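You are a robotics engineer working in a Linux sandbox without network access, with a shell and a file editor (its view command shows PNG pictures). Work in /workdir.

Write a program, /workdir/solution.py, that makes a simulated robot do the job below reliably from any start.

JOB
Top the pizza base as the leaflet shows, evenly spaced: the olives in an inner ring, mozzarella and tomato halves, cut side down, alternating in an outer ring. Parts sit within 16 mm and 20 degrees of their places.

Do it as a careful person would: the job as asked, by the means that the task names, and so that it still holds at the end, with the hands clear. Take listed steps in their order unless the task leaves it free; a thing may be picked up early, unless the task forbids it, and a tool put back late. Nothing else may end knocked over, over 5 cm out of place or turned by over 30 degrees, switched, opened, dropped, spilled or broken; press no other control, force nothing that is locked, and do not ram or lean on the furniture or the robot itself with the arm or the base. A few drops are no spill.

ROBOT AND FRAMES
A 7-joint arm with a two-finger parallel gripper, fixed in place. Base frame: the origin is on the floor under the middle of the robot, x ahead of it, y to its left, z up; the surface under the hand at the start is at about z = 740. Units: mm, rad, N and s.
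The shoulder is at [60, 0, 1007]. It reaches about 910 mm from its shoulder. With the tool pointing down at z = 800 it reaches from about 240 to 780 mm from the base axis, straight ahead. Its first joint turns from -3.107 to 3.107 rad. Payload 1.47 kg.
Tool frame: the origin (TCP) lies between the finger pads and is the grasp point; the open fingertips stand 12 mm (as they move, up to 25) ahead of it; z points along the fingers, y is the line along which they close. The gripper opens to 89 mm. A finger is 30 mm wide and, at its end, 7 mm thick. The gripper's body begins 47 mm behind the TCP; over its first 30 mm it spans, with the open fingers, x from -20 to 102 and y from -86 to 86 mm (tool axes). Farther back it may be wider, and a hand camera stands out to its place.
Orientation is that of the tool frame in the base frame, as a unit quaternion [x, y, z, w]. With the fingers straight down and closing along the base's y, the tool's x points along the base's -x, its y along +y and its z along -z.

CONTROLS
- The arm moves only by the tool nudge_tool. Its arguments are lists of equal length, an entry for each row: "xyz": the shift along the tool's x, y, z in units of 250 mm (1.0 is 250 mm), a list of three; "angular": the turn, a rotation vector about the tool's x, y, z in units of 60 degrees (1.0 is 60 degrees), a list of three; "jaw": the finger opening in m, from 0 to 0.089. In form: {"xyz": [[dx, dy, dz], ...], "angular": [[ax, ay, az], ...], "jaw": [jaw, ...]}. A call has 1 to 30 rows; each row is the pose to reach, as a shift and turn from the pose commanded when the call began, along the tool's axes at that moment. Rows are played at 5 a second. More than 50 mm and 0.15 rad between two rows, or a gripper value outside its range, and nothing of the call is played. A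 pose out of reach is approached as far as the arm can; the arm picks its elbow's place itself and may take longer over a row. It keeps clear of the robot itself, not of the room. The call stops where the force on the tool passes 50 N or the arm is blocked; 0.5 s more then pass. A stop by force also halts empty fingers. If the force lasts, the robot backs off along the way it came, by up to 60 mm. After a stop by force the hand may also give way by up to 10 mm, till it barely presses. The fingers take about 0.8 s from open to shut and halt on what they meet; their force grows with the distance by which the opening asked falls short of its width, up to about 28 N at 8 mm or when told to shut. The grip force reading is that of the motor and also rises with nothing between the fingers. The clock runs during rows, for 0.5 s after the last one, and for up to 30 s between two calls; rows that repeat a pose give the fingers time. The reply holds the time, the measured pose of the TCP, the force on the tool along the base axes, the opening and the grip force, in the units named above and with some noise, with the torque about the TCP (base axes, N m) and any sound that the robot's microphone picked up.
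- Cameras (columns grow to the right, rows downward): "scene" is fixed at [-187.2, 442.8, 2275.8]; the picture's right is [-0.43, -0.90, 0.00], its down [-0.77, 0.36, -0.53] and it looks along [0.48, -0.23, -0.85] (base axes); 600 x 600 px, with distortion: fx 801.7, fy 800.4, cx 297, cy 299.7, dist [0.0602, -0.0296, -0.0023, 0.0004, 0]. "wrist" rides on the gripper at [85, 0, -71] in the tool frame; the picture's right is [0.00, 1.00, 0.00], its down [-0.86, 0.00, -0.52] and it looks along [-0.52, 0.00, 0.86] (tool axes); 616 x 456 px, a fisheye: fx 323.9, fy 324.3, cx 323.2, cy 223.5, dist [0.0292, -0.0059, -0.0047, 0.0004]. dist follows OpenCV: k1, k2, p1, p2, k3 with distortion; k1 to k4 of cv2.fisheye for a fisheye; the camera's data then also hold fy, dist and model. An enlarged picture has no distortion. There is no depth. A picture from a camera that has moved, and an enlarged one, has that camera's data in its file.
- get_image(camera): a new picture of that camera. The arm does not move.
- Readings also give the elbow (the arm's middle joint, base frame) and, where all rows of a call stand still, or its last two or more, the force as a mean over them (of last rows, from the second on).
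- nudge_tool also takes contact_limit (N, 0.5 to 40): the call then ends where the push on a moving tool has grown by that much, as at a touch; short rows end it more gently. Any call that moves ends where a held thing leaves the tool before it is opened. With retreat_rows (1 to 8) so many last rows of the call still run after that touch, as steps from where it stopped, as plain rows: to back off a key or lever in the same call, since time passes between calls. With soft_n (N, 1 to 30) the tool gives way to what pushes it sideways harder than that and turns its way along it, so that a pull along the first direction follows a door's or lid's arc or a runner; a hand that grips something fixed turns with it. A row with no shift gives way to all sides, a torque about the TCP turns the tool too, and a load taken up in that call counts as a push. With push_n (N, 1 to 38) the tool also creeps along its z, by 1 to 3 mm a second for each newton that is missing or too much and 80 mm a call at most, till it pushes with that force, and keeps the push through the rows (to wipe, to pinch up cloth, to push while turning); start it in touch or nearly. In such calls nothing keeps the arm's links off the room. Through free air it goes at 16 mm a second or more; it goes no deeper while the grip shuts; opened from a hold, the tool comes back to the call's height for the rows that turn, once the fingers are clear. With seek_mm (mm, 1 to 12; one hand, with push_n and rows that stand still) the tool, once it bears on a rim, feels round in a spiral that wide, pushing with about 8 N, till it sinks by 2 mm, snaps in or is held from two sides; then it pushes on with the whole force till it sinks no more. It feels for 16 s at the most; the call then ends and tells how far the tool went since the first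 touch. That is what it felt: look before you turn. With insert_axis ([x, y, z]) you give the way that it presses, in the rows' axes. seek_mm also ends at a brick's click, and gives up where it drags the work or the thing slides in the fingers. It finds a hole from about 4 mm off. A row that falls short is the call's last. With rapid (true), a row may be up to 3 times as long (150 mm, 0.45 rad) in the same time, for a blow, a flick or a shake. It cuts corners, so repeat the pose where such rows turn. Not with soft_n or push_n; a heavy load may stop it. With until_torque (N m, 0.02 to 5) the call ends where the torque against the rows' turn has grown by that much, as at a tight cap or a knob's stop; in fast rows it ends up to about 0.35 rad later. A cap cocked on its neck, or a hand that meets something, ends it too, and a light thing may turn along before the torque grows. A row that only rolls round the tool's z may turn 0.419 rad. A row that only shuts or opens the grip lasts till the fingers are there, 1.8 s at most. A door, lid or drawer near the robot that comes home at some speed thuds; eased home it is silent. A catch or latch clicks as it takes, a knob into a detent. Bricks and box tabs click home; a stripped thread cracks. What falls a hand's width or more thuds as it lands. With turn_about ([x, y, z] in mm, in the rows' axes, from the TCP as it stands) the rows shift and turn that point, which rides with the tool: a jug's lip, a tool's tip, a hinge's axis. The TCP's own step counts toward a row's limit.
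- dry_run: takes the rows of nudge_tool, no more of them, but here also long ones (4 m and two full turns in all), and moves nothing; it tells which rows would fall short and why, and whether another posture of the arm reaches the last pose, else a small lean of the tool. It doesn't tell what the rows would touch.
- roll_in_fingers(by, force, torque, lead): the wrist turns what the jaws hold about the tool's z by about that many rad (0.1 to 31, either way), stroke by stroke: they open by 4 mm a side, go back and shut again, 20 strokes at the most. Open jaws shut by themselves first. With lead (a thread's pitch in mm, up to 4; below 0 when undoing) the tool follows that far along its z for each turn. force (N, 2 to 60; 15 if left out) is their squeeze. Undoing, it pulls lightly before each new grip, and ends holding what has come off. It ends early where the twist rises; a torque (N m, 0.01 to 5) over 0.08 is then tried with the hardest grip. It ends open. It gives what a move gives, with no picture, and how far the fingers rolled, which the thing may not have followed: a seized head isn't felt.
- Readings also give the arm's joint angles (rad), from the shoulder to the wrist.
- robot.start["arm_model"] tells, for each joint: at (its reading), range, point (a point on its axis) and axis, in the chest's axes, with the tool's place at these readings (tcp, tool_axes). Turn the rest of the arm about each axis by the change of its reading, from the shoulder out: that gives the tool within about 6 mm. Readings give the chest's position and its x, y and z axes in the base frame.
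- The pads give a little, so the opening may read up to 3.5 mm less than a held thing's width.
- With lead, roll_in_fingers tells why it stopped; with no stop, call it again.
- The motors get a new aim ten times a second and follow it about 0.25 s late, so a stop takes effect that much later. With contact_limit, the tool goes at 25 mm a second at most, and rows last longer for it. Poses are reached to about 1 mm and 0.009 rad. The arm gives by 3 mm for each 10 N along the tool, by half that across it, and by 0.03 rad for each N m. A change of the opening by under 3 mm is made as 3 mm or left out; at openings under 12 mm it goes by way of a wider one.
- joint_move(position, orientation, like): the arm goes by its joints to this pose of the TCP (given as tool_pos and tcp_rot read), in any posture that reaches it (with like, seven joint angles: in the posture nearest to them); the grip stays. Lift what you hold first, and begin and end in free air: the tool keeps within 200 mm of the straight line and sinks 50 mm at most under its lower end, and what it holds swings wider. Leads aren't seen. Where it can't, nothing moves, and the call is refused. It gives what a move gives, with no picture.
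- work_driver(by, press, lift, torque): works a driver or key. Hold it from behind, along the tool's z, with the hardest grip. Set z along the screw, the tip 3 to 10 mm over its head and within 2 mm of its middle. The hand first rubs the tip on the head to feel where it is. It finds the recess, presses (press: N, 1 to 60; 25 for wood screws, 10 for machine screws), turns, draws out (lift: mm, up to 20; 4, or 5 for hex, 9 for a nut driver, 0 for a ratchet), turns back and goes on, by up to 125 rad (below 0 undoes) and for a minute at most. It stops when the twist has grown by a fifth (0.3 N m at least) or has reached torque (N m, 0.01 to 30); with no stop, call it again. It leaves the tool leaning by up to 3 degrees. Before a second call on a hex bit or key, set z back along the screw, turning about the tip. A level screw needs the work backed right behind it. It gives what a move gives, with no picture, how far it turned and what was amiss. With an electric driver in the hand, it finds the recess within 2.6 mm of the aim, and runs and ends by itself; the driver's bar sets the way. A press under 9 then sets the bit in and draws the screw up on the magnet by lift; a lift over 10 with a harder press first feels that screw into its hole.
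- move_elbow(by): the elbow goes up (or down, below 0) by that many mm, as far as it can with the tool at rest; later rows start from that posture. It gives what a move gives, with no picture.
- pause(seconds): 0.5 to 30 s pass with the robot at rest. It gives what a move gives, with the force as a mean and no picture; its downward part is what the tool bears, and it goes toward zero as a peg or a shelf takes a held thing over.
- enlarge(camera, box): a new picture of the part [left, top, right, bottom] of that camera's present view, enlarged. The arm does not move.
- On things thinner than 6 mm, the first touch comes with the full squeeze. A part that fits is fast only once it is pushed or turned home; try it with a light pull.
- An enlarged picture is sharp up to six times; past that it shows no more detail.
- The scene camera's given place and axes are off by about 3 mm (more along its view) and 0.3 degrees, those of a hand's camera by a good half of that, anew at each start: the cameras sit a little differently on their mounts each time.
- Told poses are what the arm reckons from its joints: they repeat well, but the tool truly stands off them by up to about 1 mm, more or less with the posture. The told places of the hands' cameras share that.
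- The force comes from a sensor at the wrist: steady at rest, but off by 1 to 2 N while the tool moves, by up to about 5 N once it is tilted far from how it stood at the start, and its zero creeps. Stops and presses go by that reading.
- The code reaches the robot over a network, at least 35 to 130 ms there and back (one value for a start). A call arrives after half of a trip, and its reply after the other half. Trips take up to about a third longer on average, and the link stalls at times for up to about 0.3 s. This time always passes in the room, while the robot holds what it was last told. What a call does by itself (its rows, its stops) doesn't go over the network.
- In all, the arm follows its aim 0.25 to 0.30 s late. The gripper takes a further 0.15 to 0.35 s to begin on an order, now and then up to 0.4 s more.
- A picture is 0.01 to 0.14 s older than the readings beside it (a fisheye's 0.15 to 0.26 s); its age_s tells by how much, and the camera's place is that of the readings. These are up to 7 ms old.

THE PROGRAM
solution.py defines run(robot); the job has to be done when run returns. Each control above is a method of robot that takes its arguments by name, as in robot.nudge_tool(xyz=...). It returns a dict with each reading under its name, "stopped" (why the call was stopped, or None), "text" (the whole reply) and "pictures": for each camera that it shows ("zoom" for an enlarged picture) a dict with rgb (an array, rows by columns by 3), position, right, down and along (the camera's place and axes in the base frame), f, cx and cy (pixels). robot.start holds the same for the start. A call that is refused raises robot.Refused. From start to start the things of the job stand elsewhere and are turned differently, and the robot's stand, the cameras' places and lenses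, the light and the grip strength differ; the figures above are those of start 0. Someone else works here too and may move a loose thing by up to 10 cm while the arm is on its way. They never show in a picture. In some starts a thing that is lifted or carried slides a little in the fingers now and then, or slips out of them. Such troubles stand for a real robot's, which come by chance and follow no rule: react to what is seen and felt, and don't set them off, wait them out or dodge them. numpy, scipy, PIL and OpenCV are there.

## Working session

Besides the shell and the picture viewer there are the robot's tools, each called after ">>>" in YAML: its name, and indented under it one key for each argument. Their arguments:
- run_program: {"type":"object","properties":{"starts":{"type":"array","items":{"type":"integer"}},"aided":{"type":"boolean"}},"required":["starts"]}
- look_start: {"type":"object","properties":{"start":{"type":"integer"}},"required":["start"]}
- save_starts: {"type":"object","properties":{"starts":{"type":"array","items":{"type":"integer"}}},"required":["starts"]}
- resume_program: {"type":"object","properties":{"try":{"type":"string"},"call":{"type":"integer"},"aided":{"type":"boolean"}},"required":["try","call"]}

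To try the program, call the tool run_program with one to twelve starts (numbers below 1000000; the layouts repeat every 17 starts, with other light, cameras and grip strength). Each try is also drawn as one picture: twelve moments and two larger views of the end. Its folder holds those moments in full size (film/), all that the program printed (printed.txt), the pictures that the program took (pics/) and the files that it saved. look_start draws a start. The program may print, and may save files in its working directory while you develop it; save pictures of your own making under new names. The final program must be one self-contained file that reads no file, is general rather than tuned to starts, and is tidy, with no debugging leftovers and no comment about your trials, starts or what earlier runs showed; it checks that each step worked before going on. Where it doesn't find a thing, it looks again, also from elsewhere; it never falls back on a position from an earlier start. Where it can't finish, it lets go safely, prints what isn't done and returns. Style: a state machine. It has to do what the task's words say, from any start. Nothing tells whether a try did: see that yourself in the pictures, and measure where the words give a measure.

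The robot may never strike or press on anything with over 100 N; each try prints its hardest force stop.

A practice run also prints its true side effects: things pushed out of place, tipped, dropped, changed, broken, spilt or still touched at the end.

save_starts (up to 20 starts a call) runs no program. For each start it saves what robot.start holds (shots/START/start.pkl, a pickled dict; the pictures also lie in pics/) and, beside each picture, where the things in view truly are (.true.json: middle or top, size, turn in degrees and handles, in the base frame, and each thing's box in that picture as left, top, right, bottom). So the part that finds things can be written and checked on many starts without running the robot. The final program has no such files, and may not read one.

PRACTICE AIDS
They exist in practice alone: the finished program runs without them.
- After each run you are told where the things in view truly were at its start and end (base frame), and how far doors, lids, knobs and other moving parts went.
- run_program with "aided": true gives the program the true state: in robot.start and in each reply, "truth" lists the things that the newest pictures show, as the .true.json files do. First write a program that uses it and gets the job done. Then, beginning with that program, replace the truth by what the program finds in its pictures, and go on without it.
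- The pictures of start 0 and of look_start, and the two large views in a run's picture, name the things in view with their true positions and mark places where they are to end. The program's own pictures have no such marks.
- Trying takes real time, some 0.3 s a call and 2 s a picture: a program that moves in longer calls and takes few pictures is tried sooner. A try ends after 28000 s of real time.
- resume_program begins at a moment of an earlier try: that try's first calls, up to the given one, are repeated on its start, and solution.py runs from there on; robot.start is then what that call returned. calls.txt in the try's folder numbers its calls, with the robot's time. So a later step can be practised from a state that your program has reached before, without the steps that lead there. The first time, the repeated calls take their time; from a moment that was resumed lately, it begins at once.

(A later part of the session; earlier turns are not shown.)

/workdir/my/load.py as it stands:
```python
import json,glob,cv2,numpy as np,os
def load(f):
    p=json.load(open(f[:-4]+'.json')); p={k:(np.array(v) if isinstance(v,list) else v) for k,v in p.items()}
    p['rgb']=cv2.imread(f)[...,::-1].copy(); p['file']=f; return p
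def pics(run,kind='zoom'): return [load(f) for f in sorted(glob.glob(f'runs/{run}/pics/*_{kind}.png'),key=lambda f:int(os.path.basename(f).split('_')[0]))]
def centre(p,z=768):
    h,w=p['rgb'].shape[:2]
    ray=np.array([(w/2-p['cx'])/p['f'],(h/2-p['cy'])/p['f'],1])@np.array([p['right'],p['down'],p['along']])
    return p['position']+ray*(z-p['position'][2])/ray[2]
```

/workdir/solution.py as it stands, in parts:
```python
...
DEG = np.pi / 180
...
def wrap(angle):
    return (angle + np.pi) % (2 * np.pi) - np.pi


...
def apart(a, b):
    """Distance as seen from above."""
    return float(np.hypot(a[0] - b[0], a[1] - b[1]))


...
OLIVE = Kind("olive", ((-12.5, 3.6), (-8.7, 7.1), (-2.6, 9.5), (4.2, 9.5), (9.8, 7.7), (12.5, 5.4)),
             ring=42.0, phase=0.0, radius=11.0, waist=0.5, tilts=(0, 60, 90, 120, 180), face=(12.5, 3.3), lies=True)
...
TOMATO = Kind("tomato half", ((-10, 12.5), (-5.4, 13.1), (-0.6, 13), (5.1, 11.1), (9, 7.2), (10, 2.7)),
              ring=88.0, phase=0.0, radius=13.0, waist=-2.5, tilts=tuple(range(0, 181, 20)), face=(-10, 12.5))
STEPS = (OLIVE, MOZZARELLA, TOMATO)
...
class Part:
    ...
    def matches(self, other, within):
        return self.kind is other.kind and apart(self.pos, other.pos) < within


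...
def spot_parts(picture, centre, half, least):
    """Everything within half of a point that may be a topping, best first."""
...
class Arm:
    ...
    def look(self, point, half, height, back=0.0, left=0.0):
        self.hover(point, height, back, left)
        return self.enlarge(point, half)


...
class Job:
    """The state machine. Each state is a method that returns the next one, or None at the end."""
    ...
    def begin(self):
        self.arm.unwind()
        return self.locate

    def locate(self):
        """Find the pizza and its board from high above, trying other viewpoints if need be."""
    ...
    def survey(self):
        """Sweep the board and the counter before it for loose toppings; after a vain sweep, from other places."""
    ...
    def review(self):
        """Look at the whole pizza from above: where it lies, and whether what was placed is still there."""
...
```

>>> run_program:
  starts: [0,2]
  aided: true

```text
start 0: the program ran to its end; ended at 877 s after 533 calls; force stops 0; side effects: none; picture: runs/019_start0/film.png
truly, at the start (base frame, mm): pizza base middle [646.0, 30.0, 764.0], turned 18.0 degrees; black olive middle [627.0, -189.0, 767.0], turned -90.0 degrees; black olive middle [623.0, -248.0, 767.0], turned -23.0 degrees; black olive middle [627.0, -309.0, 767.0], turned 44.0 degrees; black olive middle [683.0, -191.0, 767.0], turned 111.0 degrees; black olive middle [687.0, -252.0, 767.0], turned 178.0 degrees; black olive middle [684.0, -309.0, 767.0], turned -115.0 degrees; mozzarella ball middle [705.0, 370.0, 769.0], turned -90.0 degrees; mozzarella ball middle [701.0, 312.0, 769.0], turned -23.0 degrees; mozzarella ball middle [705.0, 251.0, 769.0], turned 44.0 degrees; mozzarella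 ball middle [761.0, 369.0, 769.0], turned 111.0 degrees; mozzarella ball middle [765.0, 308.0, 769.0], turned 178.0 degrees; mozzarella ball middle [761.0, 251.0, 769.0], turned -115.0 degrees; cherry tomato half middle [549.0, 370.0, 768.0], turned -90.0 degrees; cherry tomato half middle [481.0, 358.0, 756.0], turned 54.0 degrees; cherry tomato half middle [465.0, 268.0, 750.0], turned 161.0 degrees
truly, at the end (base frame, mm): pizza base middle [646.0, 30.0, 764.0], turned 18.0 degrees; black olive middle [677.0, 2.0, 774.0], turned -42.0 degrees; black olive middle [687.0, 44.0, 774.0], turned 18.0 degrees; black olive middle [655.0, 72.0, 774.0], turned 78.0 degrees; black olive middle [615.0, 58.0, 774.0], turned 138.0 degrees; black olive middle [637.0, -10.0, 774.0], turned -102.0 degrees; black olive middle [605.0, 17.0, 774.0], turned -162.0 degrees; mozzarella ball middle [732.0, 13.0, 776.0], turned 171.0 degrees; mozzarella ball middle [620.0, 114.0, 776.0], turned -75.0 degrees; mozzarella ball middle [705.0, 97.0, 776.0], turned 49.0 degrees; mozzarella ball middle [674.0, -53.0, 776.0], turned 106.0 degrees; mozzarella ball middle [560.0, 49.0, 776.0], turned 173.0 degrees; mozzarella ball middle [588.0, -34.0, 776.0], turned -127.0 degrees; cherry tomato half middle [712.0, -28.0, 775.0], turned -134.0 degrees; cherry tomato half middle [730.0, 58.0, 775.0], turned 153.0 degrees; cherry tomato half middle [563.0, 3.0, 775.0], turned 162.0 degrees
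q 0.1 stopped in row 11: the force on the tool changed by as much as was asked; the commanded pose now lies on the r
      #497 t=808.6 rows 3 lim None z=772.6 F=[0.3, -0.5, 0.5] jaw 23.0 gap 25.5 sq 6.3 
    errs [-1.7] sq 6.3 q [-1.227, -0.873, 2.112, 2.201, 0.204, 0.25, 1.201]
[carry] #498 t=810 real=795 
    errs [-1.7] sq 5.8 q [-1.957, 0.342, 1.986, 2.608, -0.654, 0.798, -1.018]
[put_down] #499 t=814 real=799 
      #500 t=818.7 rows 18 lim 3.0 z=779.3 F=[-0.2, -0.4, -0.3] jaw 23.0 gap 25.5 sq 6.5 
      #501 t=822.2 rows 21 lim 1.5 z=770.6 F=[0.4, -0.9, 0.0] jaw 23.0 gap 25.5 sq 7.0 stopped in row 14: the force on the tool changed by as much as was asked; the commanded pose now lies on the r
      #502 t=823.9 rows 3 lim None z=770.6 F=[-0.1, -0.5, 0.1] jaw 31.2 gap 30.8 sq 0.2 
[inspect] #503 t=826 real=810 tomato half [412.  -7. 750.]
    fit tomato half [412.3  -8.3 751.4] sc 0.87 lean 0 yaw 0 foot 741.4 err [-0.7 -0.3  1.4] tilt 0 yaw 147.0
[pick] #510 t=832 real=819 
    plan 4.6 grip 0.9 psi 13 tilt 0 w 26.2 m 5 slack 1.8 held [ 0.   0.  17.6] stretch 276 -> [730.  58. 765.] psi 18 tilt 0 z 792.6
      #513 t=841.6 rows 22 lim 3.0 z=778.6 F=[-0.4, -0.6, -0.3] jaw 36.2 gap 36.1 sq 0.0 
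      #514 t=842.9 rows 3 lim 3.0 z=771.8 F=[-0.2, -0.6, 0.0] jaw 36.2 gap 36.1 sq 0.0 
      #515 t=845.9 rows 22 lim 1.5 z=764.6 F=[-0.1, -1.0, 0.0] jaw 36.2 gap 36.1 sq 0.1 stopped in row 12: the force on the tool changed by as much as was asked; the commanded pose now lies on the r
      #517 t=849.2 rows 3 lim None z=766.7 F=[0.0, -0.8, -0.1] jaw 23.0 gap 25.5 sq 7.7 
    errs [-1.9] sq 8.0 q [-1.609, -0.405, 1.689, 2.63, 0.77, 0.597, -0.81]
[carry] #518 t=851 real=834 
    errs [-1.9] sq 7.2 q [-2.578, -1.058, 2.251, 1.122, 0.784, 1.292, -0.567]
[put_down] #520 t=854 real=839 
      #521 t=857.1 rows 10 lim 3.0 z=801.5 F=[-0.4, -0.5, -0.4] jaw 23.0 gap 25.5 sq 7.7 
      #522 t=860.8 rows 20 lim 1.5 z=791.7 F=[-0.1, -0.6, 0.1] jaw 23.0 gap 25.5 sq 7.1 stopped in row 15: the force on the tool changed by as much as was asked; the commanded pose now lies on the r
      #523 t=862.5 rows 3 lim None z=791.7 F=[-0.1, -0.7, -0.1] jaw 31.2 gap 31.1 sq 0.0 
[inspect] #524 t=864 real=851 tomato half [730.  58. 775.]
    fit tomato half [729.8  57.4 776.8] sc 0.85 lean 0 yaw 0 foot 766.8 err [-0.2 -0.6  1.8] tilt 0 yaw 153.0
[review] #530 t=870 real=859 
    pizza (array([645.8,  31. , 765. ]), 18) placed 18 loose []
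[finish] #532 t=873 real=863 
The pizza is topped.

start 2: the program ran to its end; ended at 856 s after 522 calls; force stops 0; side effects: none; picture: runs/019_start2/film.png
truly, at the start (base frame, mm): pizza base middle [605.0, -70.0, 764.0], turned -90.0 degrees; black olive middle [577.0, -289.0, 767.0], turned -90.0 degrees; black olive middle [573.0, -348.0, 767.0], turned -23.0 degrees; black olive middle [577.0, -409.0, 767.0], turned 44.0 degrees; black olive middle [633.0, -291.0, 767.0], turned 111.0 degrees; black olive middle [637.0, -352.0, 767.0], turned 178.0 degrees; black olive middle [634.0, -409.0, 767.0], turned -115.0 degrees; mozzarella ball middle [655.0, 270.0, 769.0], turned -90.0 degrees; mozzarella ball middle [651.0, 212.0, 769.0], turned -23.0 degrees; mozzarella ball middle [655.0, 151.0, 769.0], turned 44.0 degrees; mozzarella ball middle [711.0, 269.0, 769.0], turned 111.0 degrees; mozzarella ball middle [715.0, 208.0, 769.0], turned 178.0 degrees; mozzarella ball middle [711.0, 151.0, 769.0], turned -115.0 degrees; cherry tomato half middle [504.0, 209.0, 768.0], turned 101.0 degrees; cherry tomato half middle [431.0, 229.0, 756.0], turned 24.0 degrees; cherry tomato half middle [411.0, 145.0, 750.0], turned -133.0 degrees
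truly, at the end (base frame, mm): pizza base middle [605.0, -70.0, 764.0], turned -90.0 degrees; black olive middle [604.0, -25.0, 774.0], turned 90.0 degrees; black olive middle [605.0, -111.0, 774.0], turned -90.0 degrees; black olive middle [640.0, -49.0, 774.0], turned 31.0 degrees; black olive middle [570.0, -50.0, 774.0], turned 150.0 degrees; black olive middle [568.0, -91.0, 774.0], turned -150.0 degrees; black olive middle [644.0, -92.0, 774.0], turned -30.0 degrees; mozzarella ball middle [515.0, -68.0, 776.0], turned 177.0 degrees; mozzarella ball middle [694.0, -68.0, 776.0], turned 1.0 degrees; mozzarella ball middle [562.0, 9.0, 776.0], turned -55.0 degrees; mozzarella ball middle [559.0, -147.0, 776.0], turned 57.0 degrees; mozzarella ball middle [647.0, -144.0, 776.0], turned 122.0 degrees; mozzarella ball middle [648.0, 7.0, 776.0], turned -122.0 degrees; cherry tomato half middle [529.0, -25.0, 775.0], turned 75.0 degrees; cherry tomato half middle [682.0, -24.0, 775.0], turned 121.0 degrees; cherry tomato half middle [681.0, -113.0, 775.0], turned -156.0 degrees
now lies on the ro
      #480 t=781.1 rows 3 lim None z=766.0 F=[-0.6, -0.4, 0.2] jaw 22.9 gap 26.5 sq 5.9 
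    errs [4.6] sq 6.2 q [1.524, 1.066, -1.602, 2.691, 1.314, 1.136, -1.452]
[carry] #481 t=783 real=781 
    errs [4.6] sq 6.1 q [0.759, 1.169, -1.309, 1.445, 1.129, 1.379, -1.112]
[put_down] #483 t=786 real=784 
      #484 t=788.8 rows 10 lim 3.0 z=800.8 F=[-0.3, -0.5, -0.2] jaw 22.9 gap 26.5 sq 6.5 
      #485 t=792.8 rows 20 lim 1.5 z=790.1 F=[-0.7, -0.4, 0.2] jaw 22.9 gap 26.5 sq 6.0 stopped in row 17: the force on the tool changed by as much as was asked; the commanded pose now lies on the r
      #486 t=794.3 rows 3 lim None z=790.1 F=[-0.7, -0.5, 0.0] jaw 31.1 gap 30.8 sq 0.2 
[inspect] #487 t=796 real=793 tomato half [681. -24. 775.]
    fit tomato half [681.6 -23.1 768.7] sc 0.82 lean 0 yaw -0 foot 758.7 err [-0.4  0.9 -6.3] tilt 0 yaw 121.0
[inspect] #493 t=802 real=802 tomato half [410. 152. 768.]
    fit tomato half [408.6 145.4 753. ] sc 0.68 lean 0 yaw -2 foot 743.0 err [-2.4  0.4  3. ] tilt 180 yaw -133.0
[pick] #500 t=810 real=812 
    plan 5.1 grip 1.4 psi 84 tilt 0 w 26.1 m 5 slack 1.8 held [ 0.   0.  17.6] stretch 302 -> [ 681. -112.  765.] psi 60 tilt 0 z 792.6
      #503 t=818.6 rows 22 lim 3.0 z=779.3 F=[-0.5, -0.3, -0.1] jaw 36.1 gap 36.5 sq 0.1 
      #504 t=823.7 rows 22 lim 1.5 z=763.5 F=[-0.5, -0.5, 0.3] jaw 36.1 gap 36.5 sq 0.1 stopped in row 22: the force on the tool changed by as much as was asked; the commanded pose now lies on the r
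      #506 t=826.4 rows 3 lim None z=765.5 F=[-0.6, -0.5, 0.4] jaw 22.9 gap 24.8 sq 4.6 
    errs [-4.6] sq 4.9 q [1.915, 1.112, -1.513, 2.466, 1.312, 1.187, -1.958]
[carry] #507 t=828 real=826 
    errs [-4.6] sq 4.3 q [0.579, 1.183, -1.306, 1.391, 1.14, 1.4, -1.765]
[put_down] #509 t=832 real=831 
      #510 t=834.4 rows 10 lim 3.0 z=801.3 F=[-0.3, -0.5, -0.2] jaw 22.9 gap 24.8 sq 4.9 
      #511 t=838.4 rows 20 lim 1.5 z=789.8 F=[-0.6, -0.4, 0.1] jaw 22.9 gap 24.8 sq 3.8 stopped in row 17: the force on the tool changed by as much as was asked; the commanded pose now lies on the r
      #512 t=840.0 rows 3 lim None z=789.8 F=[-0.5, -0.6, -0.2] jaw 31.1 gap 31.2 sq 0.2 
[inspect] #513 t=842 real=844 tomato half [ 681. -112.  775.]
    fit tomato half [ 680.4 -111.7  778.4] sc 0.66 lean 0 yaw -0 foot 768.4 err [-0.6  1.3  3.4] tilt 180 yaw -156.0
[review] #519 t=849 real=853 
    pizza (array([604.5, -68.6, 765. ]), -90) placed 18 loose []
[finish] #521 t=851 real=858 
The pizza is topped.
```

```bash
cd /workdir && cat my/mont.py; cat > my/m.py <<'E'
import sys; sys.path[:0]=['.','my']
from load import *
run=sys.argv[1]; n=int(sys.argv[2]); a=int(sys.argv[3]) if len(sys.argv)>3 else 0
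fs=sorted(glob.glob(f'runs/{run}/pics/*.png'),key=lambda f:int(os.path.basename(f).split('_')[0]))
fs=fs[a:a+n] if a>=0 else fs[a:][:n]
ims=[]
for f in fs:
    im=cv2.resize(cv2.imread(f),(380,380),interpolation=cv2.INTER_AREA); cv2.putText(im,os.path.basename(f)[:-4],(4,16),0,0.5,(255,0,0),1); ims.append(im)
while len(ims)%4: ims.append(ims[0]*0)
cv2.imwrite('my/m0.png',np.vstack([np.hstack(ims[k:k+4]) for k in range(0,len(ims),4)]))
E
python3 my/m.py 019_start2 12 -12; grep -v "^      #" runs/019_start2/printed.txt | grep "fit tom\|plan\|errs" | tail -42 | cut -c1-200
```

```text
import sys, cv2, numpy as np
def mont(files,out,cols=3,size=600):
    ims=[]
    for f in files:
        im=cv2.imread(f) if isinstance(f,str) else f
        s=size/max(im.shape[:2]); im=cv2.resize(im,None,fx=s,fy=s,interpolation=cv2.INTER_AREA if s<1 else cv2.INTER_CUBIC)
        if isinstance(f,str): cv2.putText(im,f.split('/')[-1][:-4],(5,18),0,0.55,(0,255,255),1)
        ims.append(im)
    h=max(i.shape[0] for i in ims); w=max(i.shape[1] for i in ims)
    ims=[np.pad(i,((0,h-i.shape[0]),(0,w-i.shape[1]),(0,0))) for i in ims]
    while len(ims)%cols: ims.append(np.zeros_like(ims[0]))
    cv2.imwrite(out,np.vstack([np.hstack(ims[i:i+cols]) for i in range(0,len(ims),cols)]))
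if __name__=='__main__':
    mont(sys.argv[4:],sys.argv[1],int(sys.argv[2]),int(sys.argv[3]))
    errs [1.6] sq 4.8 q [-0.117, 1.033, 0.874, 1.3, -0.796, 1.161, -0.756]
    errs [1.6] sq 4.8 q [-0.979, 0.255, 0.845, 2.253, -0.293, 0.733, 0.127]
    plan 3.5 grip 0.1 psi -15 tilt 0 w 28.4 m 5 slack 2.5 held [ 0.   0.  17.2] stretch 553 -> [693. -68. 765.] psi 8 tilt 0 z 793.2
    errs [1.5] sq 4.6 q [-2.255, -0.892, 2.391, 1.473, 0.663, 1.038, 0.244]
    errs [1.5] sq 4.9 q [-2.73, -0.859, 2.382, 1.398, 0.611, 1.129, -0.569]
    plan 4.6 grip 0.3 psi 30 tilt 0 w 28.4 m 5 slack 2.5 held [ 0.   0.  17.2] stretch 539 -> [561.   8. 765.] psi -69 tilt 0 z 793.2
    errs [1.3] sq 5.0 q [-2.363, -0.815, 2.457, 1.56, 0.581, 0.977, -0.606]
    errs [1.3] sq 5.5 q [-2.063, -0.663, 1.958, 2.039, 0.759, 0.979, 0.7]
    fit tomato half [554.9 271.1 762.7] sc 0.88 lean 0 yaw 2 foot 752.7 
    plan 4.2 grip 0.9 psi 17 tilt 0 w 26.1 m 5 slack 1.8 held [ 0.   0.  17.6] stretch 489 -> [605.  20. 765.] psi 0 tilt 0 z 792.6
    errs [4.2] sq 6.3 q [-1.866, -0.785, 2.218, 1.798, 0.761, 0.956, -0.279]
    errs [4.2] sq 6.4 q [-2.21, -0.73, 2.079, 1.852, 0.744, 1.03, -0.442]
    fit tomato half [604.4  21.7 769.6] sc 0.81 lean 0 yaw 0 foot 759.6 
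    fit tomato half [558.2 210.6 762.5] sc 0.86 lean 0 yaw 1 foot 752.5 
    plan 4.2 grip 0.8 psi 21 tilt 0 w 26.2 m 5 slack 1.8 held [ 0.   0.  17.6] stretch 465 -> [ 605. -156.  765.] psi 0 tilt 0 z 792.6
    errs [3.9] sq 6.3 q [-1.864, -0.77, 2.136, 1.901, 0.813, 0.939, -0.483]
    errs [3.9] sq 6.4 q [-2.548, -0.826, 2.047, 1.758, 0.82, 1.094, -0.782]
    fit tomato half [ 605.6 -154.8  769.3] sc 0.84 lean 0 yaw 0 foot 759.3 
    fit tomato half [555.7 151.4 762.5] sc 0.85 lean 0 yaw 2 foot 752.5 
    plan 4.6 grip 1.0 psi -14 tilt 0 w 26.1 m 5 slack 1.8 held [ 0.   0.  17.6] stretch 443 -> [ 529. -112.  765.] psi -60 tilt 0 z 792.6
    errs [4.1] sq 5.5 q [-1.824, -0.846, 1.979, 1.976, 0.949, 1.004, -0.07]
    errs [4.1] sq 6.1 q [-2.166, -0.822, 1.77, 2.096, 0.953, 1.093, 0.159]
    fit tomato half [ 529.  -110.4  770.4] sc 0.82 lean 0 yaw -5 foot 760.4 
    fit tomato half [503.8 210.9 762.8] sc 0.89 lean 0 yaw 2 foot 752.8 err [-0.2  1.9 -5.2] tilt 0 yaw 101.0
    plan 4.7 grip 0.9 psi -3 tilt 0 w 26.1 m 5 slack 1.8 held [ 0.   0.  17.6] stretch 416 -> [529. -24. 765.] psi -30 tilt 0 z 792.6
    errs [3.8] sq 4.9 q [-1.639, -0.723, 2.002, 2.098, 0.873, 0.906, -0.094]
    errs [3.8] sq 4.6 q [-1.965, -0.679, 1.813, 2.164, 0.829, 0.979, -0.115]
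    fit tomato half [529.3 -22.8 769.8] sc 0.81 lean 0 yaw -0 foot 759.8 err [ 0.3  2.2 -5.2] tilt 0 yaw 75.0
    fit tomato half [430.6 230.1 750.1] sc 0.71 lean 43 yaw -2 foot 734.3 err [ 0.6  1.1 -5.9] tilt 37 yaw 24.0
    plan 14.2 grip 13.7 psi 2 tilt 39 w 26.2 m 5 slack 1.8 held [-0.2  0.  19.7] stretch 246 -> [367. -68. 740.] psi 90 tilt -3 z 769.9
    errs [3.8] sq 5.4 q [-1.44, -0.473, 2.416, 2.726, 0.737, -0.407, 0.314]
    errs [3.8] sq 5.2 q [0.375, -0.353, -0.607, 2.768, -0.394, 0.691, -1.463]
    fit tomato half [365.7 -67.  744. ] sc 0.88 lean 0 yaw 2 foot 734.0 err [-1.3  2.  -6. ] tilt 0 yaw 110.0
    plan 4.7 grip 1.0 psi 19 tilt 0 w 26.1 m 5 slack 1.8 held [ 0.   0.  17.6] stretch 237 -> [681. -24. 765.] psi 30 tilt 0 z 792.6
    errs [4.6] sq 6.2 q [1.524, 1.066, -1.602, 2.691, 1.314, 1.136, -1.452]
    errs [4.6] sq 6.1 q [0.759, 1.169, -1.309, 1.445, 1.129, 1.379, -1.112]
    fit tomato half [681.6 -23.1 768.7] sc 0.82 lean 0 yaw -0 foot 758.7 err [-0.4  0.9 -6.3] tilt 0 yaw 121.0
    fit tomato half [408.6 145.4 753. ] sc 0.68 lean 0 yaw -2 foot 743.0 err [-2.4  0.4  3. ] tilt 180 yaw -133.0
    plan 5.1 grip 1.4 psi 84 tilt 0 w 26.1 m 5 slack 1.8 held [ 0.   0.  17.6] stretch 302 -> [ 681. -112.  765.] psi 60 tilt 0 z 792.6
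    errs [-4.6] sq 4.9 q [1.915, 1.112, -1.513, 2.466, 1.312, 1.187, -1.958]
    errs [-4.6] sq 4.3 q [0.579, 1.183, -1.306, 1.391, 1.14, 1.4, -1.765]
    fit tomato half [ 680.4 -111.7  778.4] sc 0.66 lean 0 yaw -0 foot 768.4 err [-0.6  1.3  3.4] tilt 180 yaw -156.0
```

View /workdir/my/m0.png

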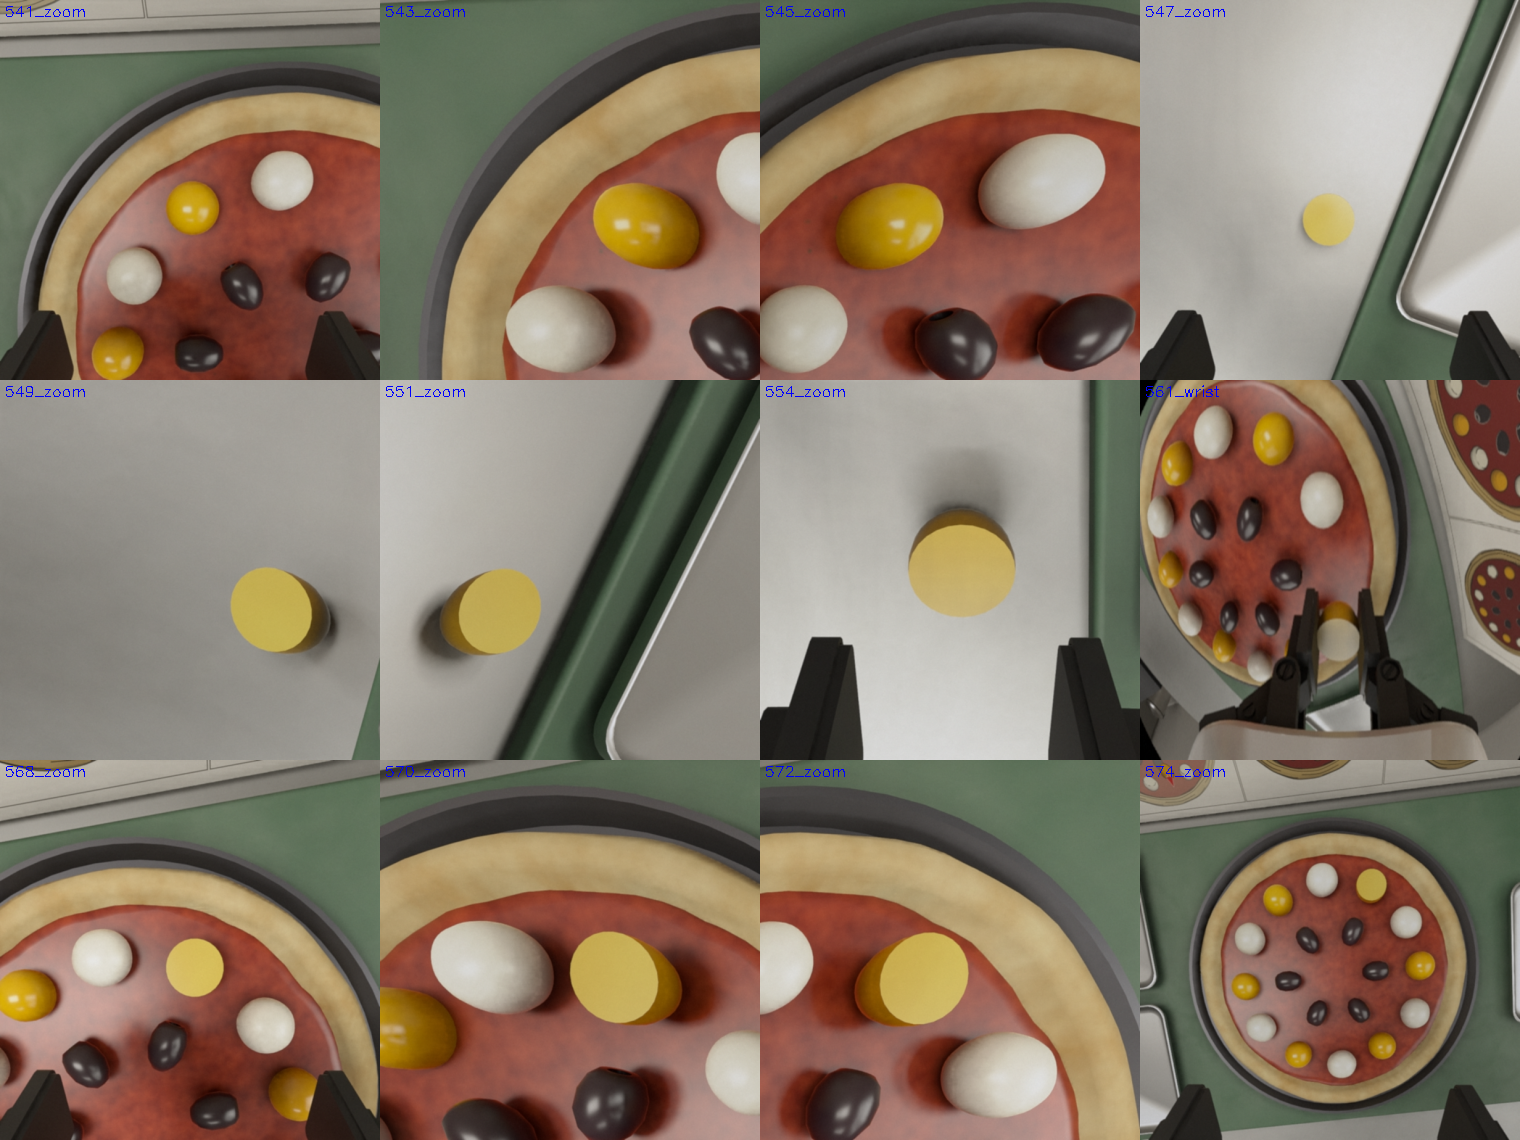

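```bash
cd /workdir && cat > my/exp_look.py <<'E'

import pickle as _p
def run(robot):
    job = Job(robot); arm = job.arm
    job.begin(); job.locate(); job.survey(); job.review()
    print('board', job.board.pos.round(), round(job.board.half_depth), round(job.board.half_length), 'pizza', job.pizza.pos.round(1), round(wrap(job.pizza.yaw) / DEG))
    for k in STEPS: print(k.name, [int(p.score * 100) for p in job.loose if p.kind is k], [(int(p.pos[0]), int(p.pos[1])) for p in job.loose if p.kind is k][6:])
    toms = sorted([p for p in job.loose if p.kind is TOMATO][:6], key=lambda p: p.pos[0])[:3]
    for n, t in enumerate(toms + [[p for p in job.loose if p.kind is OLIVE][3]]):
        guess = t.pos
        top = arm.look(guess, 75, 160)
        near = [p for p in spot_parts(top, guess, 65, 0.2) if p.matches(t, 45)]
        if near: guess = min(near, key=lambda o: apart(o.pos, guess) - 40 * o.score).pos
        pics = [top] + [arm.look(guess, 40, 155, 30, left) for left in (-120, 120)]
        T = robot.get_image(camera='wrist')['truth']
        T = min([x for x in T if t.kind.name.split()[0] in x['name']], key=lambda x: apart(x.get('centre', x.get('middle')), guess))
        for p in pics: p['rgb'] = np.clip(p['rgb'] + .5, 0, 255).astype(np.uint8)
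        _p.dump((t.kind.name, pics, guess, T), open(f'look_{n}.pkl', 'wb'))
        print(t.kind.name, [round(p.score, 2) for p in near], guess.round(), T.get('centre', T.get('middle')), T.get('tilt'))
E
cat src/*.py my/exp_look.py > solution.py
```

```text
(no output)
```

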